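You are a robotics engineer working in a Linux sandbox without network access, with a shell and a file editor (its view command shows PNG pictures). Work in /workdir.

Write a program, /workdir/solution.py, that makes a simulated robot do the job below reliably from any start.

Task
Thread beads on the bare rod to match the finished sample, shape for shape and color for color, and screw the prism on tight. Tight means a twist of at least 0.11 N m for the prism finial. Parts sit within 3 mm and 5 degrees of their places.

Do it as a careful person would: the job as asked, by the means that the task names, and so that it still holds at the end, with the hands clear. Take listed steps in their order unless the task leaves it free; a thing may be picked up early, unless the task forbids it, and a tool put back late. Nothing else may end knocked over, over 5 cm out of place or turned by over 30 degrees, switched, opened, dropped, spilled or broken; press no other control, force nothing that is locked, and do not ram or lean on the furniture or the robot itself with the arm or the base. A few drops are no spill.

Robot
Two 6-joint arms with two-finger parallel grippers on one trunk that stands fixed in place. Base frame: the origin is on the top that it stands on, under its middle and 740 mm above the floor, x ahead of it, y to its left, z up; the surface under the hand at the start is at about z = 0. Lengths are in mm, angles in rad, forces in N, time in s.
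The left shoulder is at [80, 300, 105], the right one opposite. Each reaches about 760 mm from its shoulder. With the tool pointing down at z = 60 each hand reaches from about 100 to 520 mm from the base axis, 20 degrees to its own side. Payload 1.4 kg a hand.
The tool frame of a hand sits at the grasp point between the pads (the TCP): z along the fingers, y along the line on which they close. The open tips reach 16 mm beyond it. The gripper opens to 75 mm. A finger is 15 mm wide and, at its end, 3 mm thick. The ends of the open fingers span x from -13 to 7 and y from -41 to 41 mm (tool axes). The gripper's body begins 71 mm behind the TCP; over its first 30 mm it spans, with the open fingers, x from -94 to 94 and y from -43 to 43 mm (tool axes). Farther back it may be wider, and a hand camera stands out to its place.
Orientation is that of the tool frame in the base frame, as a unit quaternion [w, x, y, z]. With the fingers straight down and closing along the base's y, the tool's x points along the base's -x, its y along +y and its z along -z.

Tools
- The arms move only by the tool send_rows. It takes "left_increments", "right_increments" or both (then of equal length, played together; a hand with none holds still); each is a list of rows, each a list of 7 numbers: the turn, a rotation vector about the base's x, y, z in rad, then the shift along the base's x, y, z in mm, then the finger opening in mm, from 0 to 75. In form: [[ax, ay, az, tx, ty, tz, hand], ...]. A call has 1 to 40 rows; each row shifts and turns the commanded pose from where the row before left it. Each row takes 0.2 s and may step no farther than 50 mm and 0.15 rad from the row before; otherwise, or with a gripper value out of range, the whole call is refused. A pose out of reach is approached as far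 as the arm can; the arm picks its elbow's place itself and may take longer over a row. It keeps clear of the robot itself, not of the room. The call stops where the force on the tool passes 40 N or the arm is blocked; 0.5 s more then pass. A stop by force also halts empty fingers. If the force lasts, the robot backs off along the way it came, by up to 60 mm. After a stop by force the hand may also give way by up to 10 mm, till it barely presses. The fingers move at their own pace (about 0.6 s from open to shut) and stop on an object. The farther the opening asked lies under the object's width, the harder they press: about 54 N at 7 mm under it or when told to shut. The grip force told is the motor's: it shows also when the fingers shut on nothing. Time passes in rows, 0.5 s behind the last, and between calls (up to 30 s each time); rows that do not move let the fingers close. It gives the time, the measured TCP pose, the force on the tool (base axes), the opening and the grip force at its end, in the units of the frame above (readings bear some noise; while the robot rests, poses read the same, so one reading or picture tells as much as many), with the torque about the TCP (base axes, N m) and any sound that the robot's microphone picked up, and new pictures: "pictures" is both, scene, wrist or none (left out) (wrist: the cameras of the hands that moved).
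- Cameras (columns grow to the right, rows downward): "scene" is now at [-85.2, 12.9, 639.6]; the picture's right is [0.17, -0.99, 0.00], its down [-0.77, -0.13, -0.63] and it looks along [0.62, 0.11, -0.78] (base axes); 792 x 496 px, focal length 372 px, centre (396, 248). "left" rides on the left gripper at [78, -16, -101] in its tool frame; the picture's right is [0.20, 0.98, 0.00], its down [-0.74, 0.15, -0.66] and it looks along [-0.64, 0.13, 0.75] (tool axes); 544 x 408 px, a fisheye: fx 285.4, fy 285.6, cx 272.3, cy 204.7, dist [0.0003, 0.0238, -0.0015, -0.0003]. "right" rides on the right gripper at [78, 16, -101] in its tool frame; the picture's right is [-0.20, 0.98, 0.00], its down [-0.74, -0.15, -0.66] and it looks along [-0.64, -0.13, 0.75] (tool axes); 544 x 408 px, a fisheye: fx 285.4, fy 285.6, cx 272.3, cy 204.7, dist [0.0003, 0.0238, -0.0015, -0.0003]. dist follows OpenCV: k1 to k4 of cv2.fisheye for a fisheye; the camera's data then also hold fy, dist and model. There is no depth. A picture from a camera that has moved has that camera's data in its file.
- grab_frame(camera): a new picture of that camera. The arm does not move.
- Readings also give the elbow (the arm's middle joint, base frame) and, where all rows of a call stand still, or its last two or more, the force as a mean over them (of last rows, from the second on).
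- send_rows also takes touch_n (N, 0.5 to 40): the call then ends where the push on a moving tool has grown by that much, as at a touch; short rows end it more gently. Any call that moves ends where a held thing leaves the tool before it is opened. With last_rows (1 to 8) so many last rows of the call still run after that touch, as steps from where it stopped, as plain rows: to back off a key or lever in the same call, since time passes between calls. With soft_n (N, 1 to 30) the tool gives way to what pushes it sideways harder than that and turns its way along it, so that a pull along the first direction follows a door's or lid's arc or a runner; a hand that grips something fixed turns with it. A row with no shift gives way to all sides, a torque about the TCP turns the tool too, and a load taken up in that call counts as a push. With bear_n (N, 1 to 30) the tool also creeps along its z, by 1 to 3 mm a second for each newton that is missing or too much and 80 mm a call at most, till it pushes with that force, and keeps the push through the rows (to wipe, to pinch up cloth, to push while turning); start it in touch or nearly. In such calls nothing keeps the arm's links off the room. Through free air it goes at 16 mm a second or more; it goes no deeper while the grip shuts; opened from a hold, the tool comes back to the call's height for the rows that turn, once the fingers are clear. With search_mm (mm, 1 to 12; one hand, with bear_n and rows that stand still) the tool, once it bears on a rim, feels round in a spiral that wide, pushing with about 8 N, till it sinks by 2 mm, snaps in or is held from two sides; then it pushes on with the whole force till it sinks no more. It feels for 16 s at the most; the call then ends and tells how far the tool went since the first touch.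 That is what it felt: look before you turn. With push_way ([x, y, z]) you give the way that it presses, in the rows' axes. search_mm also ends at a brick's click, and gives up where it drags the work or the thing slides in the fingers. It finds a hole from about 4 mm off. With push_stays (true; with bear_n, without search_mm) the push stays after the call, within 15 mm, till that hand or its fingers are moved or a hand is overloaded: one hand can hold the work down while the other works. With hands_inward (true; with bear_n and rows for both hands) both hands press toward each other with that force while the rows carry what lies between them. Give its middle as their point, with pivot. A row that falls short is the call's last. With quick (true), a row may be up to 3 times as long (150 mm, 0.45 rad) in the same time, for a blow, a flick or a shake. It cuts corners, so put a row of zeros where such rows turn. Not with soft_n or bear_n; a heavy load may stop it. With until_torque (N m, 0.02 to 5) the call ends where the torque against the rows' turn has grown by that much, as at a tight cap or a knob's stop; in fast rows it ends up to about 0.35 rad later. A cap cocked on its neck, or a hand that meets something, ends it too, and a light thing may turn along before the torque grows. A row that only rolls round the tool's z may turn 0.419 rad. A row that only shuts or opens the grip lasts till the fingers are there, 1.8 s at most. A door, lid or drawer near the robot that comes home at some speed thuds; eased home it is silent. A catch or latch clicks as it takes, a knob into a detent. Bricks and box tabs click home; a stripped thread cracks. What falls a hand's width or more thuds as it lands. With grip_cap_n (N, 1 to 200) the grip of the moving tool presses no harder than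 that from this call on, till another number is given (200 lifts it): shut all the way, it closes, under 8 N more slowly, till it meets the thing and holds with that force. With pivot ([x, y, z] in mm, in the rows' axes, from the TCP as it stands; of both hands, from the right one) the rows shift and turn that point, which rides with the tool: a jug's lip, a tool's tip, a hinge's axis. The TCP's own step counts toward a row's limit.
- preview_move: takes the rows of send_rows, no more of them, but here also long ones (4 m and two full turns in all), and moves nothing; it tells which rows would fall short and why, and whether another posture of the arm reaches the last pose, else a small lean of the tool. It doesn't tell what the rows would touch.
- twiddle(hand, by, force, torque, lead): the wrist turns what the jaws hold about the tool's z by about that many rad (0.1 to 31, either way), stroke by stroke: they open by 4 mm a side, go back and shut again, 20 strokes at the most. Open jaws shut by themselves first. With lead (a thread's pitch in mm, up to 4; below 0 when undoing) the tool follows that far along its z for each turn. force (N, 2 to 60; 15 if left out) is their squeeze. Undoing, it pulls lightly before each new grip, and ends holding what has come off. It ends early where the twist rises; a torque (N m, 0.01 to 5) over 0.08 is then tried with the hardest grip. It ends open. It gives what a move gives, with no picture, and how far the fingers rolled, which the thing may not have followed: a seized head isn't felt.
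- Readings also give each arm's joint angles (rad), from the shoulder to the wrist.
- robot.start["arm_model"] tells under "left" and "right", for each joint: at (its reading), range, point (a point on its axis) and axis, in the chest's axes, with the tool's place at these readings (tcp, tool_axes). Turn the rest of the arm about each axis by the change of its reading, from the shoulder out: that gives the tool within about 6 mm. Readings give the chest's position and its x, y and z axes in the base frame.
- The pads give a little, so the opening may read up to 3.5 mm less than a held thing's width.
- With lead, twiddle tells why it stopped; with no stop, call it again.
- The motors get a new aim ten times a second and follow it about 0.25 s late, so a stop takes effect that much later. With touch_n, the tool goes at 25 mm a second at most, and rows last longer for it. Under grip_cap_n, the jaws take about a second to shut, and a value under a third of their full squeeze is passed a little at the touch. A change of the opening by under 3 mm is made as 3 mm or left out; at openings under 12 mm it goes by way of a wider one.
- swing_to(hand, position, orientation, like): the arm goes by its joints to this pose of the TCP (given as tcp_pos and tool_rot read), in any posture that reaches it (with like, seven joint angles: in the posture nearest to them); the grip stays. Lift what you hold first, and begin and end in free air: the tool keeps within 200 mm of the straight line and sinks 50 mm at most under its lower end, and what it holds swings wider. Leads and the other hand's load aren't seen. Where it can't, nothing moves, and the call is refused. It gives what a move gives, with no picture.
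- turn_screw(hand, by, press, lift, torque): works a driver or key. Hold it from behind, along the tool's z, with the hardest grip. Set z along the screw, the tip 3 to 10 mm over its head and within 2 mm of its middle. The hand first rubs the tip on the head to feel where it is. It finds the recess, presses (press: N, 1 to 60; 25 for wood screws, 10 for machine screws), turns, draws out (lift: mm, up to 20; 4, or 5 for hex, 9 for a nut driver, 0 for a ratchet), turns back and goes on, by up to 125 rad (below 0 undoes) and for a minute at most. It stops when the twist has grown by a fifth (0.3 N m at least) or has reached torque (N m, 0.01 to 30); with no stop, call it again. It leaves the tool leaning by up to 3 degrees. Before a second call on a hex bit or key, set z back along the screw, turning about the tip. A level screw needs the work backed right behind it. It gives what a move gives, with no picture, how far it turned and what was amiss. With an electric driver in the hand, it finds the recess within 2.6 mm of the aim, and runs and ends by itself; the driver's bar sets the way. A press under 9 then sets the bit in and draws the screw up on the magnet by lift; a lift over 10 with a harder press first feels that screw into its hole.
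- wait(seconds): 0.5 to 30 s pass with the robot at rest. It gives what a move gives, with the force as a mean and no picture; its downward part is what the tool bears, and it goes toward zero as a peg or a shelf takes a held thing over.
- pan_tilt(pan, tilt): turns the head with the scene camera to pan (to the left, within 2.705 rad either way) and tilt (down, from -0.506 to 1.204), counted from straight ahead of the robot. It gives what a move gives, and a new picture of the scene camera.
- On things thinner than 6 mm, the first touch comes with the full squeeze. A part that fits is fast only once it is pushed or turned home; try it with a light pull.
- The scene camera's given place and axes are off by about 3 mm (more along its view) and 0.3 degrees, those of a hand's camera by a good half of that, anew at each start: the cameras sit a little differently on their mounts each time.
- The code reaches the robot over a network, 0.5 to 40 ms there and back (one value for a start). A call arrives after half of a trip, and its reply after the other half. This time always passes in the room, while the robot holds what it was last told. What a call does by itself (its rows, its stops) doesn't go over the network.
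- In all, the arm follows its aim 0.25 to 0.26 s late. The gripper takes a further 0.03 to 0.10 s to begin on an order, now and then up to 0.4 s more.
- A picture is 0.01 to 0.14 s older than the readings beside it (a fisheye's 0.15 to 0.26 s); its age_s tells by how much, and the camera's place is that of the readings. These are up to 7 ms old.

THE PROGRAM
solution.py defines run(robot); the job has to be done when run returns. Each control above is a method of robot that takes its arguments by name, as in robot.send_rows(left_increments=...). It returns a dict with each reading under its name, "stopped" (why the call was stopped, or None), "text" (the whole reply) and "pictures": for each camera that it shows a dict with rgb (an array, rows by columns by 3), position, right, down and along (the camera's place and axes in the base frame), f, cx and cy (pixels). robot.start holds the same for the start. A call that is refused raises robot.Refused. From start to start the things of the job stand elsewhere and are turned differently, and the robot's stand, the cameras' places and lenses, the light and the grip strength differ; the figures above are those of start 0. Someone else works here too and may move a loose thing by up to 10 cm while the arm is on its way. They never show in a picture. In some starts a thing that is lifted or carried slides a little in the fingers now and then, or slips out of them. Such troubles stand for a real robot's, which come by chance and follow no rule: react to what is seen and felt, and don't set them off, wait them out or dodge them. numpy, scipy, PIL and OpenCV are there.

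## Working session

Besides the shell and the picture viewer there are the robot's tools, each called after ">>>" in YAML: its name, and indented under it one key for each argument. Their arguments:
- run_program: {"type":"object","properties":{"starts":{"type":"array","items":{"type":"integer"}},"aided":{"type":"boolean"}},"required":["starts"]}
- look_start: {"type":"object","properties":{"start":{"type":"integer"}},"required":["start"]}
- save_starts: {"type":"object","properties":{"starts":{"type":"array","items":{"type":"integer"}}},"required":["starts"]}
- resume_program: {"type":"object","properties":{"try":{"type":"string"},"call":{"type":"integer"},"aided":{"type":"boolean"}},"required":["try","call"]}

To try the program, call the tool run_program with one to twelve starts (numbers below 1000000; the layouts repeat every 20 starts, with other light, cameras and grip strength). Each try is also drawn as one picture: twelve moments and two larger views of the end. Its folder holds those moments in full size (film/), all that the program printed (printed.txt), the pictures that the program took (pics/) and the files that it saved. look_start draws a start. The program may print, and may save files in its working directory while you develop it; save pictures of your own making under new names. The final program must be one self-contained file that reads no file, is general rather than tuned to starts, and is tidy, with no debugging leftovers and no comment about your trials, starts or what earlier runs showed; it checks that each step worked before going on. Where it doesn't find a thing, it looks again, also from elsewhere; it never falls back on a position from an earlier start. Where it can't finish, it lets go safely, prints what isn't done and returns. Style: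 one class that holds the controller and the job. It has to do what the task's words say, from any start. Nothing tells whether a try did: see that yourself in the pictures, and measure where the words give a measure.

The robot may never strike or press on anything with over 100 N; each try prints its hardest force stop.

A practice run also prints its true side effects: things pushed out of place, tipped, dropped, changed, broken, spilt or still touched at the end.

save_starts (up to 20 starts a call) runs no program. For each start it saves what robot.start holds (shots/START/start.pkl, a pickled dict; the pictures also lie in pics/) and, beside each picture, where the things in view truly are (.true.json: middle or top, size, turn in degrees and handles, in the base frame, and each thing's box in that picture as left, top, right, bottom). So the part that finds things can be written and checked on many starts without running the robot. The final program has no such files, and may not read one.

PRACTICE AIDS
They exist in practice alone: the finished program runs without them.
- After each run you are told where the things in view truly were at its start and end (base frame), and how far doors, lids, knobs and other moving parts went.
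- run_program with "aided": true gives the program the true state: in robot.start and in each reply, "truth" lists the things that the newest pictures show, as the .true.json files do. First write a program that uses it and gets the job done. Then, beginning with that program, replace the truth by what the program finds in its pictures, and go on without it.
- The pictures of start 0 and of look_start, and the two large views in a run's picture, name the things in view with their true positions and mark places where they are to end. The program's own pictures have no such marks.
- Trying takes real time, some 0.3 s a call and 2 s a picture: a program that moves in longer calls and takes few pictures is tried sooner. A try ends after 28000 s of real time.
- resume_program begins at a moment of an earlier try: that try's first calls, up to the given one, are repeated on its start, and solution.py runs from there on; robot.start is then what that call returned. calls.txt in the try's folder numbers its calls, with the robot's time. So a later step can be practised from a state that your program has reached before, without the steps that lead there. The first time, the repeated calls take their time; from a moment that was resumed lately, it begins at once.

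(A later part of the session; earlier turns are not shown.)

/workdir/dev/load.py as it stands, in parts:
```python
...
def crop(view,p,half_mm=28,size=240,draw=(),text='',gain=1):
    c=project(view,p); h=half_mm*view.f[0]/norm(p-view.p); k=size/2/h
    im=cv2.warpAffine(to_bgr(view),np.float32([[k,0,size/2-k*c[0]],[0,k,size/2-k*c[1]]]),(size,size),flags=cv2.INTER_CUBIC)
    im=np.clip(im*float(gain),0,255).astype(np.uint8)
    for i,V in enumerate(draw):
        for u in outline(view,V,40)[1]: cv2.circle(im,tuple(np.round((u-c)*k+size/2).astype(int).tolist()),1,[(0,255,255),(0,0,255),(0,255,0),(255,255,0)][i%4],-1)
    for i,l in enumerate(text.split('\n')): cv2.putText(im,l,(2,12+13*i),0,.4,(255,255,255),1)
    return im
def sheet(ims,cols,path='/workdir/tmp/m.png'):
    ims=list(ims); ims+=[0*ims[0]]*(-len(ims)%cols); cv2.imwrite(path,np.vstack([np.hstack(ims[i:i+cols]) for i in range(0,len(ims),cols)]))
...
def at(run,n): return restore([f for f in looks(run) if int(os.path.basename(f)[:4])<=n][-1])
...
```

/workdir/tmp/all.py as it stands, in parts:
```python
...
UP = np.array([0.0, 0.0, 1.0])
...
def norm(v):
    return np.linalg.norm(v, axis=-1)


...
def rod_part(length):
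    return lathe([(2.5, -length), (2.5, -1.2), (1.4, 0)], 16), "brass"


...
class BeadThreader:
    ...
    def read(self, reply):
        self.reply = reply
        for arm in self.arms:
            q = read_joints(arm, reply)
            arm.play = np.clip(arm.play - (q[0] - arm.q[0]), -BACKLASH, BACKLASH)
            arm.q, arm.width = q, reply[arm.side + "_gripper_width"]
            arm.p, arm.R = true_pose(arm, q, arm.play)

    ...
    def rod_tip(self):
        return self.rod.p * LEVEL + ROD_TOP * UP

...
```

View /workdir/tmp/m.png

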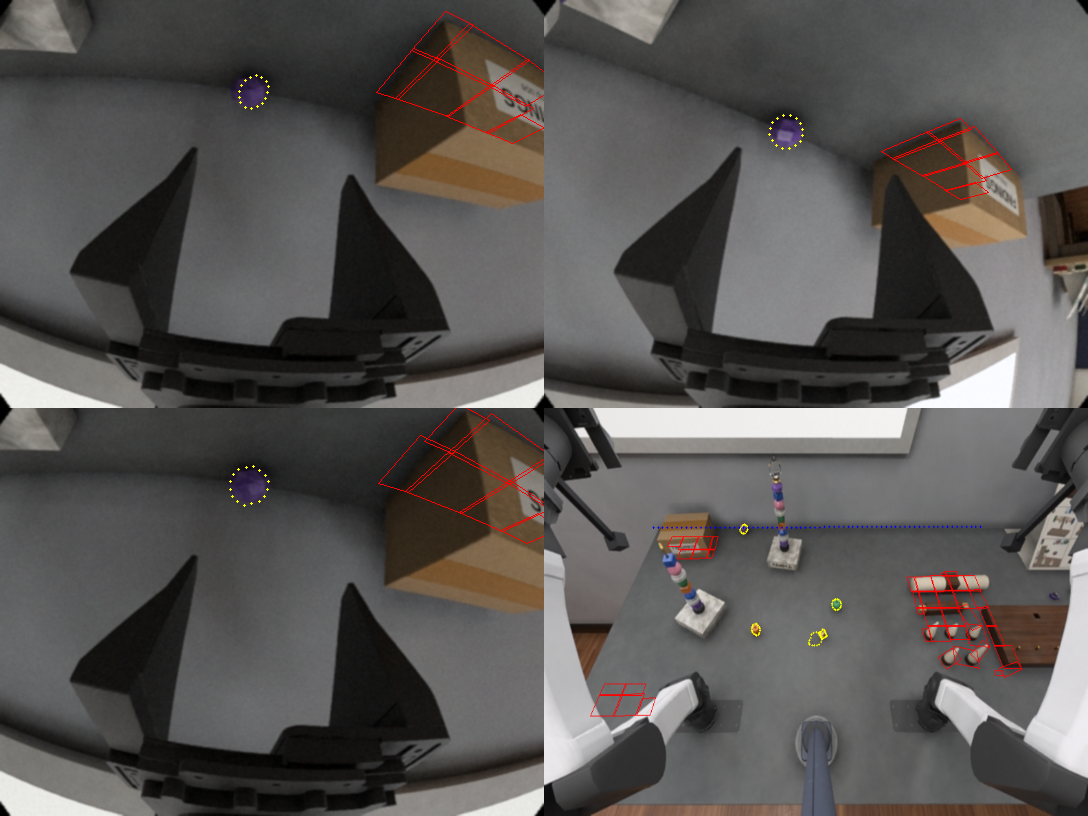

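```bash
cd /workdir && sed -n 1,161p src/d_*
```

```text
# ---------------------------------------------------------------- finding things

WORK_LOW, WORK_HIGH = np.array([-60, -600]), np.array([700, 600])
CLUTTER_TOP = 85
HOLE_POSES = (yawed(np.arange(0, 360, 3) * DEG) @ pitched(np.arange(0, 91, 3) * DEG)[:, None]).reshape(-1, 3, 3)


def table_grid(step, z):
    x, y = np.meshgrid(*(np.arange(a, b, step) for a, b in zip(WORK_LOW, WORK_HIGH)), indexing="ij")
    return np.stack([x, y, 0 * x + z], -1).astype(float)


CELLS = table_grid(5, 0)


def mat_lightness(view):
    grid = table_grid(10, 0)
    seen = in_frame(view, grid)
    return np.median(sample(view, project(view, grid))[seen][:, 0]) if seen.any() else 100.0


def peaks(values, threshold, apart, count):
    values = np.float32(values)
    rows, columns = np.nonzero((values > threshold) & (values >= cv2.dilate(values, np.ones((apart, apart)))))
    return [(rows[i], columns[i]) for i in np.argsort(-values[rows, columns])[:count]]


def colour_masks(values):
    strength = norm(values[..., 1:])
    saturation = (strength > 7) * strength / (values[..., 0] + 1)
    off = np.abs(wrap(bearing(values[..., 1:])[..., None] - DEG * np.float32(list(HUES.values()))))
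    hue = np.where(off.min(-1) < 25 * DEG, off.argmin(-1), -1)
    return {colour: (hue == i) & (saturation > (0.12 if colour == "pink" else 0.18)) for i, colour in enumerate(HUES)}


def colour_blobs(view, known=()):
    """Colour, line of sight and angular width of each compact patch of a bead's or the nut's colour."""
    masks = colour_masks(view.image)
    brass = masks.pop("brass")
    masks["amber"] |= brass
    for colour, mask in masks.items():
        mask = np.uint8(mask)
        for thing in known:
            if thing.colour == colour and view.key in thing.fits:
                edge = outline(view, thing.p + SHAPES[thing.shape].vertices @ thing.R.T)[1]
                cv2.fillConvexPoly(mask, np.int32(np.round(edge)), 0)
        count, labels, stats, centres = cv2.connectedComponentsWithStats(
            cv2.morphologyEx(mask, cv2.MORPH_OPEN, np.ones((5, 5))))
        for i in range(1, count):
            width, height, area = stats[i, 2:]
            if area > 0.3 * max(width, height) ** 2:
                nut = colour == "amber" and brass[labels == i].mean() > 0.6
                yield "brass" if nut else colour, ray(view, centres[i]), 2 * np.sqrt(area / np.pi) / view.f[0]


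def landing(view, way, z):
    return view.p + way * (z - view.p[2]) / min(way[2], -1e-3)


def disc_spots(view):
    """Places on the table that are lighter or darker all round than their surroundings, as flat beads are."""
    grid = table_grid(2, 9)
    values = sample(view, project(view, grid))
    light, plain = np.log(5 + values[..., 0]), cv2.blur(np.float32(sum(colour_masks(values).values())), (9, 9)) < 0.4
    core, inner, outer = (np.array([np.roll(light, np.round(way * r / 2).astype(int), (0, 1))
                                    for way in yawed(np.arange(16) * np.pi / 8)[:, :2, 0]]) for r in (6, 14, 28))
    for colour, full in (("white", 0.3), ("black", -0.15)):
        score = np.clip(np.r_[core - outer, inner - outer] / full, -1, 1).mean(0) * (plain & in_frame(view, grid))
        for cell in peaks(cv2.blur(score, (5, 5)), 0.5, 21, 6):
            yield colour, grid[cell]


def hole_depths(view, p, length):
    """For each way that the hole of a bead at p may run: how much darker than its rim the hole's mouth shows."""
    axes = HOLE_POSES[:, :, 2]
    facing = axes @ unit(view.p - p)
    mouths = p + np.sign(facing)[:, None] * axes * length / 2
    rings = mouths[:, None] + lathe([(1.5, 0), (5, 0)], 10) @ inverse(HOLE_POSES)
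    light = np.log(5 + sample(view, project(view, rings))[..., 0])
    return np.minimum(np.percentile(light[:, 1::2], 15, axis=1) - light[:, ::2].mean(1), 1) * (np.abs(facing) > 0.35)


def shapes_of(colour):
    return list(SHAPES) if colour in HUES else ["flat"]


def rest_poses(shape, axis):
    """The poses in which a bead can rest with its hole near this axis."""
    model, tilt = SHAPES[shape], np.arctan2(norm(axis[:2]), abs(axis[2]))
    tilt = model.tilts[np.argmin(np.abs(model.tilts - tilt))]
    if tilt == 0:
        return yawed(np.arange(0, 2 * np.pi / model.sides, 0.27))
    return (yawed(bearing(axis)) @ pitched(tilt) @ yawed(np.pi / model.sides))[None]


def fit_loose_bead(view, colour, base, shape, axes, reach):
    """The best fit of a bead that rests on a point with its hole along one of these axes."""
    fits = []
    for R in np.vstack([rest_poses(shape, axis) for axis in axes]):
        vertices, upright = SHAPES[shape].vertices, R[2, 2] > 0.99
        part = (vertices, colour) if colour != "white" else (LIT_RIM, colour) if upright else (vertices, None)
        doubt = 0.3 if upright else 0.02 if shape == "round" else 0.12
        fits.append(fit([view], [part], base + (vertices @ R[2]).max() * UP, R, [3, 3, 3, 0, 0, doubt], reach))
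    return max(fits, key=lambda found: found.score)


def convincing(view, colour, shape, found):
    """Whether a fit is close enough for a new thing, given the depth of colour and the darkness inside it."""
    if shape == "prism":
        return found.match > 0.45
    edge = outline(view, found.p + SHAPES[shape].vertices @ found.R.T)[1]
    rings = sample(view, edge.mean(0) + np.multiply.outer([0.35, 0.55, 0.75, 1.6], edge - edge.mean(0)))
    inside = rings[:3] / (1 + np.median(rings[3, :, 0]))
    depth = np.percentile(norm(inside[..., 1:]), 75)
    if colour == "black":
        return depth < 0.2 and found.match > 0.15 + np.median(inside[..., 0])
    if colour == "white":
        return depth < 0.2 and found.match > 0.77
    return colour != "amber" or depth > 0.26


def fit_threaded_bead(view, colour, base, shape, reach=3):
    """The best fit of a bead that sits on a rod, judged by its flanks alone."""
    model = SHAPES[shape]
    return max((fit([view], [(model.vertices, colour)], base + model.height / 2 * UP, R, [3, 3, 3, 0, 0, 0.3], reach,
                    model.height / 2 - 0.3) for R in rest_poses(shape, UP)), key=lambda found: found.score)


def fit_prism(view, nut, reach):
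    """The best fit of a lying prism whose nut is near a place."""
    parts = [(NUT, "brass"), (GLASS, None)]
    return max((fit([view], parts, nut - NUT_MIDDLE * axes[:, 2], axes, [3, 3, 3, 0, 0, 0.2], reach)
                for axes in yawed(np.arange(0, 360, 15) * DEG) @ pitched(np.pi / 2)), key=lambda found: found.match)


def fit_nut(view, p):
    """The fit of an upright prism whose middle is near p, by its nut."""
    return fit([view], [(NUT, "brass")], p, np.eye(3), [4, 4, 3, 0, 0, 0], 7)


def rod_part(length):
    return lathe([(2.5, -length), (2.5, -1.2), (1.4, 0)], 16), "brass"


def find_feet(view):
    """The marble feet in a picture, each with whether it carries a bare rod or beads."""
    grid = table_grid(4, FOOT_TOP)
    marble = np.float32((sample(view, project(view, grid))[..., 0] > 1.25 * mat_lightness(view)) & in_frame(view, grid))
    cover = 1.7 * cv2.blur(marble, (23, 23)) - 1.4 * cv2.blur(marble, (45, 45))
    feet = []
    for cell in peaks(cv2.blur(cover, (5, 5)), 0.3, 21, 10):
        foot = max((fit([view], [(FOOT_FACE, "white")], grid[cell], yawed(yaw), [20, 20, 0, 0, 0, 0.3], 22)
                    for yaw in np.arange(0, 90, 10) * DEG), key=lambda found: found.match)
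        column = np.linspace(foot.p, foot.p * LEVEL + ROD_TOP * UP, 100)
        foot.bare = fit([view], [rod_part(220)], column[-1], foot.R, [3, 3, 0, 0.02, 0.02, 0], 6).match > 0.4
        foot.beaded = sum(mask.mean() > 0.04 for mask in colour_masks(sample(view, project(view, column))).values()) > 2
        if foot.match > 0.5:
            feet.append(foot)
    return sorted(feet, key=lambda foot: -foot.match)
```

```bash
cd /workdir && cat dev/tw2.py dev/moves.py; python3 dev/tw2.py $(cd runs; ls -d 039_* 041_*) 2>&1 | cut -c1-260
```

```text
import pickle,sys,numpy as np
for run in sys.argv[1:]:
    L=pickle.load(open(f'/workdir/runs/{run}/log.pkl','rb')); out=open(f'/workdir/runs/{run}/out.txt').read().split('\n')
    l=[l for l in out if 'STROKES' in l]
    if not l: continue
    l=l[0]; a=int(l[1:l.index(']')]); h=l.split()[2]; T={}; line=[]; last=None; tot=0
    for i in range(len(L)):
        n,k,o=L[i]
        for x in o.get('truth') or []: T[x['name']]=x
        if i>a:
            f,p=T['marble foot'],T['prism finial']; rel=(p['yaw']-f['yaw'])%360
            if last is None: line.append(f'START rel{rel:.0f} z{p["centre"][2]:.0f}')
            else: tot+=(last-rel+180)%360-180
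            last=rel
            if n=='wait' and k['seconds']>1: line.append(f"{tot:.0f}:{np.mean([L[i+d][2][h+'_wrist_torque'][2] for d in (0,1,2,3) if i+d<len(L)]):.2f}")
    print(run,h,' '.join(line),f'END {tot:.0f} rel{rel:.0f} z{p["centre"][2]:.0f}')
import pickle,sys,numpy as np
for run in sys.argv[1:]:
    L=pickle.load(open(f'/workdir/runs/{run}/log.pkl','rb')); T={}; out=[]
    for i,(n,k,o) in enumerate(L):
        for t in o.get('truth') or []:
            if t['name'] in('round jade bead','barrel amber bead','finished sample','supply carton','bangle bar','square post','marble foot'):
                c=np.array(t['centre'])
                if t['name'] in T and np.linalg.norm(c-T[t['name']][1])>(8 if 'foot' in t['name'] else 3): out.append(f"{t['name'][:10]} {T[t['name']][0]}-{i+1} {T[t['name']][1][:2]}>{c[:2]}"); T[t['name']]=(i+1,c)
                T[t['name']]=(i+1,T.get(t['name'],(0,c))[1])
    print(run,'; '.join(out[:6]))
039_start120 right START rel316 z289 2221:0.08 2227:0.19 2235:0.17 2240:0.02 2242:0.11 2246:0.24 2250:0.22 END 2250 rel226 z284
039_start121 left START rel128 z289 2221:0.10 2224:0.15 2230:0.14 2236:0.25 END 2236 rel52 z284
039_start123 left START rel8 z289 799:0.01 2192:0.08 2204:0.02 2228:0.20 2234:0.24 END 2234 rel294 z284
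039_start124 left START rel125 z289 2158:-0.01 2171:0.01 2195:0.09 2201:0.11 2205:0.02 2207:0.16 2213:0.22 2219:0.19 END 2219 rel66 z284
039_start128 left START rel16 z289 2215:0.12 2216:0.00 2219:0.12 2226:0.15 2233:0.17 2238:0.19 2244:0.21 END 2244 rel292 z284
039_start129 right START rel147 z289 2214:0.13 2220:0.13 2222:0.17 2224:0.18 2229:0.23 END 2230 rel77 z284
039_start130 left START rel286 z289 2176:0.06 2193:0.08 2200:0.09 2206:0.11 2213:0.12 2220:0.13 2227:0.17 2233:0.19 2238:0.19 2243:0.17 2245:0.21 END 2245 rel201 z284
039_start131 right START rel79 z289 1888:0.06 2213:0.09 2220:0.13 2227:0.17 2231:0.18 2236:0.22 END 2236 rel3 z284
039_start135 left START rel305 z289 83:0.01 303:0.03 2220:0.16 2226:0.19 2231:0.17 2234:0.19 2237:0.23 END 2238 rel227 z284
039_start136 left START rel193 z289 2162:0.01 2187:0.02 2214:0.18 2220:0.21 END 2220 rel133 z284
039_start137 right START rel30 z289 1297:-0.00 2189:0.07 2214:0.15 2221:0.19 2226:0.17 2231:0.23 END 2231 rel319 z284
039_start138 right START rel190 z289 2220:0.15 2227:0.15 2233:0.18 2239:0.20 END 2239 rel111 z284
041_start12017 right START rel53 z289 2220:0.15 2223:0.17 2227:0.20 2229:0.20 END 2229 rel344 z284
041_start200 right START rel313 z289 713:0.02 2221:0.11 2228:0.18 2234:0.21 END 2234 rel239 z284
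041_start201 left START rel125 z289 2170:0.03 2196:0.05 2223:0.16 2229:0.17 2231:0.06 2233:0.19 2240:0.23 END 2240 rel45 z284
041_start204 left START rel76 z289 2181:-0.02 2207:0.12 2213:0.14 2220:0.16 2228:0.20 2232:0.20 END 2233 rel3 z284
041_start208 left START rel38 z289 2211:0.12 2218:0.15 2224:0.15 2231:0.18 2236:0.18 2242:0.17 2246:0.21 END 2247 rel311 z284
041_start209 right START rel148 z289 2198:0.02 2224:0.13 2230:0.16 2233:0.22 END 2233 rel75 z284
041_start211 right START rel80 z289 2215:0.16 2219:0.20 2223:0.19 END 2223 rel17 z284
041_start215 left START rel317 z289 247:0.06 1672:0.00 1727:0.03 1995:0.02 2188:0.07 2214:0.17 2218:0.14 2220:0.05 2220:0.03 2240:0.25 2243:0.28 END 2243 rel234 z284
041_start218 right START rel188 z289 2049:0.01 2210:0.11 2215:0.12 2221:0.16 2227:0.16 2230:0.16 2233:0.19 2240:0.25 END 2240 rel108 z284
041_start6012 left START rel8 z289 2214:0.01 2229:0.18 2235:0.18 2241:0.24 END 2240 rel288 z284
041_start9016 left START rel195 z289 2194:-0.01 2220:0.15 2227:0.18 2231:0.20 2236:0.20 END 2236 rel119 z284
```

```bash
cd /workdir && cat > dev/foot.py <<'E'
import pickle,sys,numpy as np
for run in sys.argv[1:]:
    L=pickle.load(open(f'{run}/log.pkl','rb')); out=open(f'{run}/out.txt').read().split('\n')
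    l=[l for l in out if 'STROKES' in l]
    if not l: continue
    hold=[x for x in out if 'HOLD' in x][-1]
    a=int(l[0][1:l[0].index(']')]); F=[(i,t['centre'][:2],t['yaw']) for i,(n,k,o) in enumerate(L) for t in o.get('truth') or [] if t['name']=='marble foot']
    P=[(i,t['centre'][2]) for i,(n,k,o) in enumerate(L) for t in o.get('truth') or [] if t['name']=='prism finial']
    w=[i for i,(n,k,o) in enumerate(L) if n=='wait' and k['seconds']>1 and i>len(L)-150][0]
    f0=F[0]; fa=[f for f in F if f[0]<=a][-1]; fw=[f for f in F if f[0]<=w-8][-1]; fe=F[-1]
    d=lambda p,q:f'{np.linalg.norm(np.subtract(p[1],q[1])):3.0f}mm {(q[2]-p[2]+180)%360-180:4.0f}deg'
    print(run[5:],'| thread',d(f0,fa),'| spin',d(fa,fw),'| tight',d(fw,fe),'| all',d(f0,fe),hold[hold.index('HOLD')+5:][:95])
E
python3 dev/foot.py runs/039_* runs/041_*
```

```text
039_start120 | thread   0mm   -1deg | spin   0mm    0deg | tight  10mm  -10deg | all  10mm  -11deg left 60 [20.  33.8 15.1] [-3.5 -7.3 -5.9] off [-1.9  2.4 -2.5] [0.0, -0.3, 18.6]
039_start121 | thread   0mm    0deg | spin   0mm    0deg | tight   0mm    0deg | all   0mm    0deg right 60 [-23.8 -26.9  15. ] [ 5.1  6.4 -5.8] off [ -7.2  -5.  -11.5] [0.1, 0.4, 17.6]
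039_start123 | thread   0mm    0deg | spin   0mm    0deg | tight   1mm    0deg | all   1mm    0deg right 60 [ 17.5 -35.5  14.9] [-3.4  7.4 -5.8] off [-1.4 -1.3 -2.4] [-0.4, 0.6, 19.4]
039_start124 | thread   0mm    0deg | spin   1mm    0deg | tight   0mm    0deg | all   1mm    0deg right 60 [ -8.9 -39.6  15.3] [ 2.3  7.6 -6.1] off [-4.9 -0.  -4.1] [0.2, 0.4, 18.0]
039_start128 | thread   0mm    0deg | spin   0mm    0deg | tight   1mm   -1deg | all   1mm   -1deg right 60 [-20.8 -33.1  15.1] [ 3.3  7.4 -5.9] off [ 0.7 -1.2 -7.6] [-0.3, -0.1, 18.6]
039_start129 | thread   0mm    0deg | spin   0mm    0deg | tight  10mm  -10deg | all  10mm  -10deg left 60 [-25.2  31.9  15.4] [ 4.8 -6.2 -6.2] off [-6.1  2.  -9.7] [-0.4, -0.6, 18.3]
039_start130 | thread   0mm    0deg | spin   0mm    0deg | tight   8mm  -10deg | all   8mm  -10deg right 60 [  3.7 -43.1  14.5] [-0.2  8.4 -5.4] off [ -2.   -3.9 -12. ] [0.4, -0.4, 18.5]
039_start131 | thread   0mm    0deg | spin   0mm    0deg | tight   4mm   -4deg | all   4mm   -4deg left 60 [-9.9 36.8 14.9] [ 1.6 -8.1 -5.7] off [-3.8  2.6 -8.6] [0.3, 0.1, 18.1]
039_start135 | thread   0mm    0deg | spin   0mm    0deg | tight   8mm   -8deg | all   8mm   -8deg right 60 [-14.1 -33.3  14.8] [ 3.1  7.6 -5.7] off [ 1.  -3.3 -7.2] [0.2, 0.2, 17.0]
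039_start136 | thread   0mm    0deg | spin   0mm    0deg | tight   1mm    0deg | all   1mm    0deg right 60 [ -4.4 -38.4  15.3] [ 1.   7.9 -6.1] off [-2.2 -1.4 -6.6] [0.1, 0.5, 17.1]
039_start137 | thread   0mm    0deg | spin   1mm    0deg | tight   4mm   -5deg | all   5mm   -5deg left 60 [-14.4  31.7  14.7] [ 3.6 -7.5 -5.6] off [-5.1  5.  -8.1] [-0.1, 0.8, 17.9]
039_start138 | thread   0mm    0deg | spin   1mm    0deg | tight   2mm   -2deg | all   1mm   -2deg left 60 [-2.2 26.5 14.6] [ 0.7 -8.3 -5.5] off [-2.3  2.  -8.5] [0.2, -0.2, 17.3]
041_start12017 | thread   0mm    0deg | spin   1mm    0deg | tight   9mm  -10deg | all  10mm  -10deg left 60 [-17.8  34.5  15.4] [ 3.5 -7.  -6.2] off [-4.5  2.7 -7.8] [-0.5, -0.7, 17.0]
041_start200 | thread   0mm    0deg | spin   0mm    0deg | tight   0mm   -1deg | all   0mm   -1deg left 60 [-2.9 41.8 15.7] [ 0.5 -7.6 -6.5] off [-6.   2.6 -5.7] [0.2, 0.1, 17.6]
041_start201 | thread   0mm    0deg | spin   0mm    0deg | tight   0mm    0deg | all   0mm    0deg right 60 [-20.1 -27.8  14.9] [ 5.7  5.9 -5.8] off [-6.9 -5.  -9.7] [-0.8, 0.1, 17.4]
041_start204 | thread   1mm    0deg | spin   1mm    0deg | tight   1mm   -2deg | all   1mm   -2deg right 60 [-11.4 -38.1  15.1] [ 1.7  7.8 -6. ] off [-1.8  0.2 -3. ] [0.5, -0.8, 19.7]
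041_start208 | thread   0mm    0deg | spin   1mm    0deg | tight   5mm   -5deg | all   5mm   -5deg right 60 [-13.2 -38.1  15.2] [ 3.   7.4 -6. ] off [ 1.  -1.5 -4.6] [-0.8, 0.2, 18.1]
041_start209 | thread   0mm    0deg | spin   0mm    0deg | tight   4mm   -4deg | all   4mm   -4deg left 60 [-28.8  24.2  15. ] [ 5.5 -6.  -5.8] off [ -5.    3.6 -10. ] [0.0, -0.2, 17.8]
041_start211 | thread   1mm    0deg | spin   1mm    0deg | tight   6mm   -5deg | all   6mm   -5deg left 60 [-15.7  38.3  15.5] [ 2.7 -7.3 -6.3] off [-4.7  4.1 -6.3] [0.2, -0.1, 17.6]
041_start215 | thread   0mm    0deg | spin   0mm    0deg | tight   5mm   -8deg | all   5mm   -8deg right 60 [ -7.2 -32.3  14.8] [ 1.6  8.1 -5.7] off [ 0.6 -3.7 -5.8] [-0.9, 0.3, 16.2]
041_start218 | thread   0mm    0deg | spin   1mm    0deg | tight  10mm   -9deg | all   9mm   -9deg left 60 [-7.3 38.2 15. ] [ 2.2 -7.8 -5.8] off [-3.3  4.4 -7.8] [0.2, -0.7, 18.4]
041_start6012 | thread   0mm    0deg | spin   0mm    0deg | tight   0mm   -1deg | all   0mm   -1deg right 60 [  6.3 -42.7  15.1] [-1.4  7.9 -5.9] off [ 2.2 -1.3 -2.4] [-0.1, 0.7, 18.4]
041_start9016 | thread   1mm    0deg | spin   0mm    0deg | tight   6mm   -5deg | all   6mm   -5deg right 60 [ -1.3 -40.3  15.1] [ 1.5  7.9 -5.9] off [-2.6 -2.4 -8. ] [-0.5, 0.1, 17.7]
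```

```bash
cd /workdir && cat > tmp/roll.py <<'E'
import pickle,sys,glob,numpy as np
np.set_printoptions(precision=0,suppress=True)
seen=set()
for run in sorted(glob.glob('runs/0[23]*')+glob.glob('runs/041*')):
    try: L=pickle.load(open(f'{run}/log.pkl','rb'))
    except Exception: continue
    for i,(n,k,o) in enumerate(L):
        if 'left the tool' in o['text'] and n=='send_rows':
            h='left' if 'left_increments' in k else 'right'; p=np.array(o[h+'_tcp_pos'])
            if tuple(p) in seen: continue
            seen.add(tuple(p))
            try: g=max(m for m in range(i) if L[m][1].get('grip_cap_n')==40)
            except ValueError: continue
            pg=np.array(L[g][2][h+'_tcp_pos'])
            def T(a,b,step):
                for m in range(a,b,step):
                    for t in L[m][2].get('truth') or []: yield m,t
            name=next((t['name'] for m,t in T(g,0,-1) if np.linalg.norm(np.array(t['centre'])-pg)<30),'?')
            before=[t['centre'] for m,t in T(g,max(g-40,0),-1) if t['name']==name]
            after=[t['centre'] for m,t in T(i,min(i+8,len(L)),1) if t['name']==name and min(np.linalg.norm(np.subtract(before,t['centre']),axis=1))>3]
            if not after: print(run,name,'no after'); continue
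            rows=np.array(k[h+'_increments'])[:,3:6]; P=np.array(L[i-1][2][h+'_tcp_pos'])+np.cumsum(rows,0); r=np.argmin(np.linalg.norm(P-p,axis=1)); r0=max(r-2,0)
            v=rows[r0]*5; d=np.array(after[-1])-P[r0]
            print(run[5:],name[:16].ljust(16),'at',P[r0],'v',v,'roll',round(np.linalg.norm(d[:2])),'angle',round(np.degrees((np.arctan2(d[1],d[0])-np.arctan2(v[1],v[0])+np.pi)%(2*np.pi)-np.pi)),'end',after[-1][:2])
E
python3 tmp/roll.py
```

```text
020_start13 cube lapis bead  at [435. 318.  63.] v [-25.   1.  72.] roll 9 angle 159 end [443.0, 314.0]
020_start13 faceted amethyst at [440. -32. 309.] v [-89.  49. 168.] roll 237 angle 164 end [607.0, -200.0]
020_start3 flat onyx bead   at [429. 252. 332.] v [ 37. 194.  11.] roll 22 angle 158 end [417.0, 233.0]
020_start4 flat moonstone b at [162. 114. 138.] v [134. -62. 124.] roll 17 angle -136 end [146.0, 108.0]
020_start6 flat moonstone b at [152. 167.  57.] v [ -6. -27.  70.] roll 4 angle 113 end [155.0, 168.0]
022_start37 flat onyx bead   at [ 290. -159.  109.] v [ 76. 103.  91.] roll 51 angle -17 end [331.0, -129.0]
030_start32 round amethyst b at [323. -56.  62.] v [-7. 27. 71.] roll 138 angle -122 end [455.0, -95.0]
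030_start42 flat onyx bead   at [ 191. -184.   54.] v [-5. 21. 53.] roll 14 angle -58 end [201.0, -174.0]
030_start42 cube amber bead  at [366. 203.  52.] v [-21.   6.  57.] roll 8 angle -146 end [373.0, 205.0]
030_start46 faceted lapis be at [451. 139. 193.] v [ -89. -118.  112.] roll 26 angle 126 end [477.0, 139.0]
030_start48 round amethyst b at [254. 126.  87.] v [ 46. -23.  70.] roll 68 angle -179 end [193.0, 154.0]
030_start48 flat moonstone b at [ 347. -207.   60.] v [-14.  25.  71.] roll 5 angle -108 end [352.0, -206.0]
030_start48 prism finial     at [109.  40.  50.] v [ 1. -3. 56.] roll 4 angle -98 end [105.0, 39.0]
032_start43 flat moonstone b at [ 262. -147.  186.] v [-94.  63. 163.] roll 13 angle -95 end [270.0, -137.0]
032_start58 cube lapis bead  at [376. 330.  90.] v [  50. -108.   76.] roll 10 angle 7 end [381.0, 321.0]
032_start67 round amethyst b at [420. 191. 119.] v [ 18. -71. 114.] roll 177 angle -94 end [245.0, 160.0]
032_start71 flat moonstone b at [ 511. -124.   26.] v [-11. -14.  46.] roll 9 angle -66 end [502.0, -122.0]
032_start71 flat moonstone b at [390.  13. 307.] v [-106.   48.  145.] roll 137 angle -119 end [499.0, 96.0]
033_start50 flat onyx bead   at [ 198. -216.   64.] v [82. 37. 42.] roll 32 angle 63 end [200.0, -184.0]
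runs/034_start107 ? no after
034_start50 flat moonstone b at [399. 222.  70.] v [-2. 13. 27.] roll 18 angle -117 end [416.0, 216.0]
034_start56 barrel jade bead at [444. -58. 157.] v [-23.  16. 190.] roll 165 angle -87 end [532.0, 82.0]
034_start66 prism finial     at [306. -96.  80.] v [-162.   35.    3.] roll 136 angle 96 end [292.0, -232.0]
runs/034_start87 ? no after
runs/039_start123 prism finial no after
039_start128 faceted amethyst at [285.   9. 250.] v [120.  75. 132.] roll 330 angle -98 end [417.0, -294.0]
039_start130 flat moonstone b at [390. 167. 417.] v [-42. 146. -13.] roll 43 angle 24 end [363.0, 200.0]
041_start208 faceted amethyst at [153. -17.  92.] v [ 67. -23.  67.] roll 94 angle 104 end [162.0, 76.0]
041_start215 cube lapis bead  at [348. 179. 200.] v [  19. -117.   90.] roll 76 angle 32 end [398.0, 122.0]
041_start215 faceted amethyst at [480.  -5.  39.] v [-7. 20. 53.] roll 5 angle 142 end [478.0, -10.0]
041_start218 faceted amethyst at [228. -93. 252.] v [ 61.  68. 174.] roll 218 angle -104 end [351.0, -273.0]
041_start5010 faceted amethyst at [363. 239. 248.] v [-28. 175.  86.] roll 313 angle -88 end [671.0, 296.0]
041_start6012 faceted lapis be at [170. 108.  53.] v [  8. -26.  71.] roll 73 angle -170 end [137.0, 173.0]
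041_start6012 cube lapis bead  at [149.  38. 161.] v [ 45.  25. 184.] roll 143 angle 39 end [202.0, 171.0]
041_start6012 faceted amethyst at [ 239. -253.  132.] v [ 23.  54. 124.] roll 92 angle 173 end [192.0, -332.0]
041_start9016 faceted amethyst at [401. -18. 207.] v [ -5. -16. 190.] roll 112 angle 59 end [477.0, -101.0]
```

```bash
cd /workdir && for r in runs/039_* runs/041_*; do grep -H -e '!!' -e TEXT $r/out.txt | grep -v 'stops so far' | grep -v -e 'left the' -e 'thud' | sed 's/runs.//; s/.out.txt//' | cut -c1-190 | head -8; done; for r in runs/041_*; do echo $r $(grep -c ENTER $r/out.txt) $(grep -c 'PUT' $r/out.txt) $(tail -1 $r/out.txt); done
```

```text
039_start120:  [101] !! take: the fingers did not get hold of the flat black bead
039_start130:  [546] !! measure_load: the flat white bead does not show in the fingers
039_start130:  [552] !! measure_load: the flat white bead does not show in the fingers
039_start130:  [764] !! measure_rod: the rod is not where it stood
041_start211:  [290] !! take: the fingers did not get hold of the cube amber bead
041_start218:  [200] !! take: the fingers did not get hold of the flat white bead
041_start5010:  [621] !! push_out: no hand can get at the faceted violet bead
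041_start5010:  [627] !! push_out: no hand can get at the faceted violet bead
041_start5010:  [633] !! push_out: no hand can get at the faceted violet bead
041_start5010:  [639] !! push_out: no hand can get at the barrel violet bead
041_start5010:  [645] !! push_out: no hand can get at the barrel violet bead
041_start5010:  [771] !! push_out: no hand can get at the barrel violet bead
041_start5010:  [841] !! push_out: no hand can get at the barrel violet bead
041_start5010:  [847] !! push_out: no hand can get at the faceted violet bead
041_start6012:  [611] !! measure_rod: the rod is not where it stood
runs/041_start12017 11 2 calls 978 real 3556 cpu 94
runs/041_start200 11 0 calls 879 real 3563 cpu 88
runs/041_start201 11 1 calls 967 real 3664 cpu 108
runs/041_start204 11 0 calls 905 real 3531 cpu 87
runs/041_start208 11 0 calls 1011 real 3799 cpu 103
runs/041_start209 11 1 calls 975 real 3742 cpu 113
runs/041_start211 11 1 calls 953 real 3619 cpu 123
runs/041_start215 11 0 calls 1002 real 3750 cpu 104
runs/041_start218 11 2 calls 1007 real 3668 cpu 108
runs/041_start5010 9 1 calls 868 real 1386 cpu 199
runs/041_start6012 11 2 calls 1114 real 3728 cpu 130
runs/041_start9016 11 1 calls 1022 real 3686 cpu 112
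```

```bash
cd /workdir && cat src/a_* src/e_*
```

```text
"""Threads beads on a bare rod to match a finished sample and screws the prism finial on tight.

Lengths are in mm, angles in rad. A thing's own z runs along its hole.
"""
from functools import lru_cache
from types import SimpleNamespace

import cv2
import numpy as np
from scipy.optimize import linear_sum_assignment
from scipy.spatial.transform import Rotation

# ---------------------------------------------------------------- geometry

UP = np.array([0.0, 0.0, 1.0])
LEVEL = np.array([1.0, 1.0, 0.0])
DEG = np.pi / 180


def norm(v):
    return np.linalg.norm(v, axis=-1)


def unit(v):
    return v / (norm(v)[..., None] + 1e-12)


def wrap(angle, period=2 * np.pi):
    return (angle + period / 2) % period - period / 2


def bearing(v):
    return np.arctan2(v[..., 1], v[..., 0])


def apply(R, v):
    return (R @ np.asarray(v, float)[..., None])[..., 0]


def inverse(R):
    return np.swapaxes(R, -1, -2)


def turn(vector):
    vector = np.array(vector, float)
    return Rotation.from_rotvec(vector.reshape(-1, 3)).as_matrix().reshape(*vector.shape, 3)


def turn_vector(R):
    return Rotation.from_matrix(np.array(R).reshape(-1, 3, 3)).as_rotvec().reshape(R.shape[:-1])


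def difference(pose, start):
    """The turn and the shift that lead from one pose (p, R) to another."""
    return np.r_[turn_vector(pose[1] @ start[1].T), pose[0] - start[0]]


def yawed(angle):
    return turn(np.multiply.outer(angle, UP))


def pitched(angle):
    return turn(np.multiply.outer(angle, [0, 1, 0]))


def attitude(heading, lean):
    """Tool axes with level jaws: lean 0 points down, a positive lean points out along the heading."""
    return yawed(heading) @ pitched(np.pi - lean)


def combinations(*values):
    return [grid.ravel() for grid in np.meshgrid(*values, indexing="ij")]


def interpolate(at, along, values):
    return np.stack([np.interp(at, along, column) for column in values.T], -1)


# ---------------------------------------------------------------- the arms

AXES = np.eye(3)[[2, 1, 1, 1, 0, 2]]
LINKS = np.array([[20, 0, 105], [0, 0, 264], [-60, 0, 245], [0, 0, 74], [0, 0, 0], [44, 0, 166.3]])
READINGS = [0, 1, 3, 4, 5, 6]
UPRIGHT_READING = np.array([0, 0, 0, 0, np.pi / 2, 0])
BACKLASH, MOST_SKEW = 0.00225, 0.15
STIFFNESS = np.array([80e3, 80e3, 80e3, 10e3, 10e3, 10e3])

# What parts an arm's true pose from its readings: joint offsets (6), shift (3) and tilt (2) of the frame that it
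# works in, shift (3) and turn (3) of its camera on the mount, and sag under its own weight (7).
ERROR_MEAN = np.r_[np.zeros(6), 3, 0, -2, 0, -0.013, np.zeros(6), 0.0005, 0.002, 0.005, 0.01, 0.003, 0.002, 0.001]
ERROR_SPREAD = np.r_[0.015, 0.02, 0.025, 0.06, 0.04, 0.09, 7, 5, 5, 0.008, 0.014, 2, 2, 2, 0.003, 0.003, 0.003,
                     0.0004, 0.0015, 0.002, 0.005, 0.002, 0.001, 0.002]
HEAD_ERROR_SPREAD = np.array([3, 3, 5, 0.005, 0.005, 0.005])


def picture_pose(picture):
    u, _, v = np.linalg.svd(np.array([picture["right"], picture["down"], picture["along"]], float).T)
    return np.array(picture["position"], float), u @ v


def tool_reading(reply, side):
    w, x, y, z = reply[side + "_tool_rot"]
    return np.array(reply[side + "_tcp_pos"], float), Rotation.from_quat([x, y, z, w]).as_matrix()


def make_arm(start, side):
    """An arm's model and state. Its command is its aim plus a lead that makes up for the soft joints."""
    model = start["arm_model"][side]
    mirror = np.sign(model["axis"][0][2])
    signs = np.array([mirror, 1, 1, 1, mirror, mirror])
    limits = np.sort(signs * (np.array(model["range"])[READINGS].T - UPRIGHT_READING), axis=0)
    p, R = tool_reading(start, side)
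    eye, axes = picture_pose(start["pictures"][side])
    return SimpleNamespace(
        side=side, signs=signs, base=LEVEL * np.add(model["point"][0], start["chest position"]),
        low=np.maximum(limits[0] + 0.04, [-1.9, -1.0, 0.45, -2, -1.35, -3]),
        high=np.minimum(limits[1] - 0.04, [1.9, 2, 2.7, 2, 1.35, 3]),
        eye=R.T @ (eye - p), eye_axes=R.T @ axes, errors=ERROR_MEAN.copy(),
        parked=np.array([0.35 * np.sign(p[1]), -0.62, 1.65, 0.6, 0, 0]),
        q=np.zeros(6), play=0.0, aim=(p, R), command=(p, R), lead=np.zeros(6),
        opening=75.0, width=75.0, load=None, failed=[])


def chain(arm, q):
    """The points of the joints and the TCP, the joints' axes and the tool's axes, as the robot reads them."""
    turns = turn(q[..., None] * AXES)
    R, points, axes = np.eye(3), [arm.base + 0 * q[..., :3]], []
    for i in range(6):
        R = R @ turns[..., i, :, :]
        axes.append(R @ AXES[i])
        points.append(points[-1] + R @ LINKS[i])
    return np.stack(points, -2), np.stack(axes, -2), R


def sag(e, points, axes, R):
    """How far each joint gives under the arm's weight without its reading showing it."""
    middles = np.concatenate([(points[..., 1:4, :] + points[..., 2:5, :]) / 2,
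                              points[..., 6:, :] + (R @ [-44, 0, -113])[..., None, :]], -2)
    weights = np.array([13.7, 9.8, 4.5, 9.8]) * (np.arange(6)[:, None] <= [1, 2, 3, 5])
    torque = np.cross(weights @ middles - weights.sum(1)[:, None] * points[..., :6, :], axes)[..., 2] / 1000
    torque[..., 5] = np.cross(R[..., 0], axes[..., 5, :])[..., 2]
    return torque * np.r_[0, e[17:21], e[23]] + np.tanh(torque / 0.1) * np.r_[0, 0, 0, e[21:23], 0]


def skew(e, points, axes):
    """The joints' share in the shift and tilt of the arm's frame; the shift mostly makes up for the wrist's offset."""
    tcp, tilt = points[..., 6:, :], np.r_[e[9:11], 0]
    shift = e[6:9] + e[3] * np.array([210, 0, -45]) + np.cross(tilt, tcp - points[..., :1, :])
    wanted = np.concatenate([shift, 0 * shift + 1000 * tilt], -1)
    J = np.concatenate([np.cross(axes, tcp - points[..., :6, :]), 1000 * axes], -1)
    shares = (J @ np.linalg.solve(inverse(J) @ J + np.eye(6), inverse(wanted)))[..., 0]
    return shares / np.maximum(1, np.abs(shares).max(-1, keepdims=True) / MOST_SKEW)


def deflection(arm, q):
    """How far the joints truly stand from their readings."""
    points, axes, R = chain(arm, q)
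    return arm.errors[:6] + sag(arm.errors, points, axes, R) + skew(arm.errors, points, axes)


def true_chain(arm, q, play=0.0):
    points, _, R = chain(arm, q + deflection(arm, q) + np.multiply.outer(play, np.eye(6)[0]))
    return points, R


def true_pose(arm, q, play=0.0):
    points, R = true_chain(arm, q, play)
    return points[..., 6, :], R


def eye_pose(arm, q, play=0.0):
    p, R = true_pose(arm, q, play)
    return p + R @ (arm.eye + arm.errors[11:14]), R @ turn(arm.errors[14:17]) @ arm.eye_axes


def ideal_joints(arm, p, R):
    wrist = p - R @ LINKS[5] - arm.base
    swing = bearing(wrist)
    M = yawed(-swing) @ R
    pitch = np.arctan2(-M[..., 2, 2], M[..., 0, 2]) + np.pi / 2
    out = norm(wrist[..., :2]) - LINKS[0, 0] - LINKS[3, 2] * np.sin(pitch)
    up = wrist[..., 2] - LINKS[0, 2] - LINKS[3, 2] * np.cos(pitch)
    upper, fore = norm(LINKS[1:3])
    bend = np.arccos(np.clip((out ** 2 + up ** 2 - upper ** 2 - fore ** 2) / (2 * upper * fore), -1, 1))
    shoulder = np.arctan2(out, up) - np.arctan2(fore * np.sin(bend), upper + fore * np.cos(bend))
    elbow = bend - np.arctan2(LINKS[2, 0], LINKS[2, 2])
    return np.stack([swing, shoulder, elbow, pitch - shoulder - elbow, -np.arcsin(np.clip(M[..., 1, 2], -1, 1)),
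                     np.arctan2(M[..., 1, 0], M[..., 1, 1])], -1)


def solve(arm, p, R):
    """The readings at which the tool truly has this pose."""
    q = ideal = ideal_joints(arm, p, R)
    for gain in (1, 1, 0.6, 0.6, 0.6, 0.6):
        q = q + gain * (ideal - deflection(arm, q) - q)
    return q


def slack(arm, q):
    """How far the joints are from a limit, or the wrist from the first joint's axis; below 0 is out of reach."""
    pitch = np.cumsum(q[..., 1:4], -1)
    wrist = np.sin(pitch) @ LINKS[1:4, 2] + np.cos(pitch) @ LINKS[1:4, 0]
    return np.minimum(np.minimum(q - arm.low, arm.high - q).min(-1), (wrist - 70) / 200)


def pressing(arm, q, force):
    """The command at which the soft joints, held at q, press on something with this force."""
    points, axes, _ = chain(arm, q)
    return q + np.cross(axes, points[6] - points[:6]) @ force / STIFFNESS


def read_joints(arm, reply):
    """The joint readings, sharpened by the finer reading of the TCP."""
    q = arm.signs * (np.array(reply[arm.side + "_joint angles"])[READINGS] - UPRIGHT_READING)
    points, axes, _ = chain(arm, q)
    J = np.cross(axes, points[6] - points[:6])
    return q + J @ np.linalg.solve(J.T @ J + 250 ** 2 * np.eye(3), tool_reading(reply, arm.side)[0] - points[6])


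# ---------------------------------------------------------------- calibration

def camera_pose(camera, state):
    """The true pose of a hand camera for its joint readings and play, or of the scene camera for its given pose."""
    if camera.side == "scene":
        R = turn(state[..., 3:])
        return state[..., :3] + R @ camera.errors[:3], R @ turn(camera.errors[3:])
    return eye_pose(camera, state[..., :6], state[..., 6])


def align(view, things):
    """Turns a roughly known view so that the coloured beads in it fall on the known ones; tells whether they do."""
    pairs = [(way, unit(thing.p - view.p)) for colour, way, width in colour_blobs(view) for thing in things
             if thing.colour == colour and 15 < width * norm(thing.p - view.p) < 45
             and norm(way - unit(thing.p - view.p)) < 0.35]
    if len(pairs) < 3:
        return False
    seen, known = np.swapaxes(pairs, 0, 1)
    first, second = np.triu_indices(len(pairs), 1)

    def frames(ways):
        middle, across = unit(ways[first] + ways[second]), unit(ways[first] - ways[second])
        return np.stack([middle, across, np.cross(middle, across)], -1)

    turns = frames(known) @ inverse(frames(seen))
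    agree = np.exp(-(norm(seen @ inverse(turns) - known) / 0.04) ** 2)
    best = np.argmax(agree.sum(1) + 5 * np.trace(turns, axis1=1, axis2=2))
    if agree[best].sum() < 2.4:
        return False
    view.R = Rotation.align_vectors(known, seen, agree[best])[0].as_matrix() @ view.R
    return True


def calibrate(cameras, things, rounds=4):
    """Adjusts the errors of both arms and the scene camera, and the things' places, to all that was sighted."""
    things = [thing for thing in things if thing.sights]
    edges = np.cumsum([0] + [len(camera.errors) for camera in cameras])
    places = np.reshape([thing.p for thing in things], (-1, 3))
    mean = np.r_[ERROR_MEAN, ERROR_MEAN, np.zeros(6), places[:, :2].ravel()]
    spread = np.r_[ERROR_SPREAD, ERROR_SPREAD, HEAD_ERROR_SPREAD, np.full(2 * len(things), 30)]
    x = np.concatenate([camera.errors for camera in cameras] + [places[:, :2].ravel()])
    groups = [[(i, s.state, s.way, s.offset, s.doubt) for i, thing in enumerate(things) for s in thing.sights.values()
               if s.side == camera.side] for camera in cameras]
    groups = {k: [np.array(column) for column in zip(*group)] for k, group in enumerate(groups) if group}

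    def misses(k, values):
        index, states, ways, offsets, doubts = groups[k]
        cameras[k].errors = values[edges[k]:edges[k + 1]]
        places[:, :2] = values[edges[-1]:].reshape(-1, 2)
        p, R = camera_pose(cameras[k], states)
        return (apply(inverse(R), unit(places[index] + offsets - p)) - ways) / doubts[:, None]

    for left in range(rounds)[::-1]:
        normal, pull = np.eye(len(x)), (mean - x) / spread
        for k, (index, *_) in groups.items():
            miss, J = misses(k, x), np.zeros((len(index), 3, len(x)))
            for j in range(edges[k], edges[k + 1]):
                J[..., j] = (misses(k, x + 1e-4 * spread * (np.arange(len(x)) == j)) - miss) / 1e-4
            for axis in (0, 1):
                nudge = np.r_[np.zeros(edges[-1]), np.tile(np.eye(2)[axis], len(things))]
                columns = edges[-1] + 2 * index + axis
                J[np.arange(len(index)), :, columns] = (misses(k, x + 1e-4 * spread * nudge) - miss) / 1e-4
            weight = np.repeat(1 / (1 + (norm(miss) / 2 ** max(1, left)) ** 2), 3)
            J = J.reshape(-1, len(x))
            normal += J.T * weight @ J
            pull -= J.T @ (weight * miss.ravel())
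        x = x + spread * np.linalg.solve(normal, pull)
    for k in groups:
        misses(k, x)
    for thing, p in zip(things, places):
        thing.p = p
```

```bash
cd /workdir && cat > tmp/miss.py <<'E'
import pickle,numpy as np
for run,n,key in (('039_start120',101,'onyx'),('041_start211',290,'cube amber'),('041_start218',200,'moon')):
    L=pickle.load(open(f'runs/{run}/log.pkl','rb')); last=None; out=[]
    for i in range(n-20,n+8):
        c=[t['centre'] for t in L[i][2].get('truth') or [] if key in t['name']]
        if c and c!=last: out.append((i+1,c)); last=c
    print(run,out[-6:])
E
python3 tmp/miss.py; for x in "041_start211 28[0-9]" "041_start218 19[0-9]" "041_start6012 6[01][0-9]" "039_start130 5[45][0-9]"; do set -- $x; echo == $1; grep -E "\[$2\]" runs/$1/out.txt | grep -v 'stops so far' | cut -c1-170 | tail -14; done
```

```text
039_start120 [(82, [[380.0, 85.0, 7.0]]), (95, [[436.0, 60.0, 7.0]])]
041_start211 [(271, [[386.0, 329.0, 11.0]]), (282, [[441.0, 277.0, 11.0]])]
041_start218 [(181, [[151.0, 32.0, 7.0], [281.0, 309.0, 7.0]])]
== 041_start211
[281] t=483 survey left eye [238. 388.  99.] n=3 res [0.4 0.3 0.1] med 0.31 loose 9 former 4
[281] APPROACH the cube amber bead [383.8 332.   11. ] tilt 0 left lean 42 merit 14.1 
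[284]   settle [1.4 0.3 0.5]
[286]   settle [-0.1 -1.3 -0.5]
[287]   settle [-0.3  0.1 -1.4]
== 041_start218
[192] t=331 survey scene eye [-88.  -0. 634.] n=12 res [0.8 0.3 0.2] med 0.18 loose 11 former 2
[195] t=340 survey right eye [251. 157. 101.] n=4 res [0.9 0.8 0.7] med 0.73 loose 11 former 2
[195] APPROACH the flat white bead [282.3 306.7   7. ] tilt 0 right lean 42 merit 14.1 
[199]   settle [1.8 0.8 5.5]
== 041_start6012
[601] TAKEN width 21.2 21.6 [-0.9  0.   6.1]
[603]   settle [ 0.6  0.2 -0.7]
[605]   load [ 2.3 -0.1  7.9] [-0.3 -0.8  0. ] end [204.  -84.3 287.5] m 0.24
[605]   rod [ 214.1 -107.5  263.5] [-0.5 -0.3  0. ] [array([-0.,  0., -0.])] m [0.78]
[607]   settle [-0.9 -0.9  2.4]
  [611] !! measure_rod: the rod is not where it stood
[616] t=950 survey scene eye [-92.   1. 633.] n=6 res [0.9 0.2 0.1] med 0.13 loose 4 former 14
[617]   settle [-0.7  1.9  0.4]
[619]   load [ 3.5 -0.1  8.3] [ 0.1 -1.1  0. ] end [202.4 -81.  290.5] m 0.26
[619]   rod [ 214.5 -108.1  263.7] [-0.1 -0.9  0.2] [array([-0. ,  0.1, -0. ])] m [0.77]
== 039_start130
[543] ENTER None [ 0.5 -0.9 -5.3] h 89
  [546] !! measure_load: the flat white bead does not show in the fingers
[549]   settle [ 0.1  0.2 -0.3]
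[552]   rod [322.3 372.3 263.5] [-0.7  0.1 -0.1] [array([0.1, 0.7, 0.7]), array([-0. ,  0. , -0.1])] m [0.81, 0.83]
  [552] !! measure_load: the flat white bead does not show in the fingers
[557] t=756 survey scene eye [-91.   1. 630.] n=8 res [1.4 0.2 0.1] med 0.13 loose 6 former 11
[559]   settle [-0.  -0.3  1.5]
```

```bash
cd /workdir && cat > tmp/w2.py <<'E'
exec(open('dev/load.py').read())
ims=[]
for run,n in (('041_start6012',611),('039_start130',546),('039_start130',552),('039_start130',764)):
    j,vs=at(run,n)
    for v in vs:
        tip=j.rod_tip(); ims.append(crop(v,tip+5*UP,50,300,[rod_part(30)[0]+tip],f'{run} {n} {v.camera.side}\nd {norm(v.p-tip):.0f}'))
sheet(ims,4)
E
python3 tmp/w2.py; grep -E "\[(53[0-9]|54[0-3]|56[0-9]|57[0-9]|75[0-9]|76[0-9])\]" runs/039_start130/out.txt | grep -v 'stops so far' | cut -c1-170
```

```text
[530]   settle [ 0.9 -0.2  0.4]
[543] ENTER None [ 0.5 -0.9 -5.3] h 89
[561]   load [1.3 0.9 3.2] [ 0.7 -0.6  0. ] end [322.8 346.5 292.8] m 0.32
[561]   rod [326.5 397.6 262.2] [ 3.1 26.  -1.3] [array([0. , 0.2, 0.1])] m [0.82]
[562]   settle [-0.5 -1.6  4. ]
[566]   rod [323.  371.9 263.1] [-0.4  0.3 -0.4] [array([0.1, 0.5, 0.7]), array([-0.1,  0. , -0.4])] m [0.85, 0.88]
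[566]   load [3.  0.1 4.6] [-0.3 -2.7  0. ] end [323.8 372.  275.9] m 0.71
[573]   settle [ 0.9  0.3 -1.3]
[577] ENTER None [  1.   -0.2 -19. ] h 89
[751]   settle [-0.7 -0.2 -0.8]
[753] TAKEN width 33.3 32.0 [ 0.1 -0.   6.1]
[755]   settle [-0.1  1.1  3.5]
[757]   load [0.6 0.6 5.9] [ 0.4 -1.1  0. ] end [324.1 345.9 295.4] m 0.16
[757]   rod [323.5 370.4 262.2] [-0.  -1.1 -1.3] [array([0.1, 0.4, 0.1])] m [0.52]
[760]   settle [ 2.8  1.2 -3.8]
  [764] !! measure_rod: the rod is not where it stood
[769] t=1063 survey scene eye [-91.   1. 630.] n=4 res [0.2 0.1 0.1] med 0.14 loose 2 former 15
```

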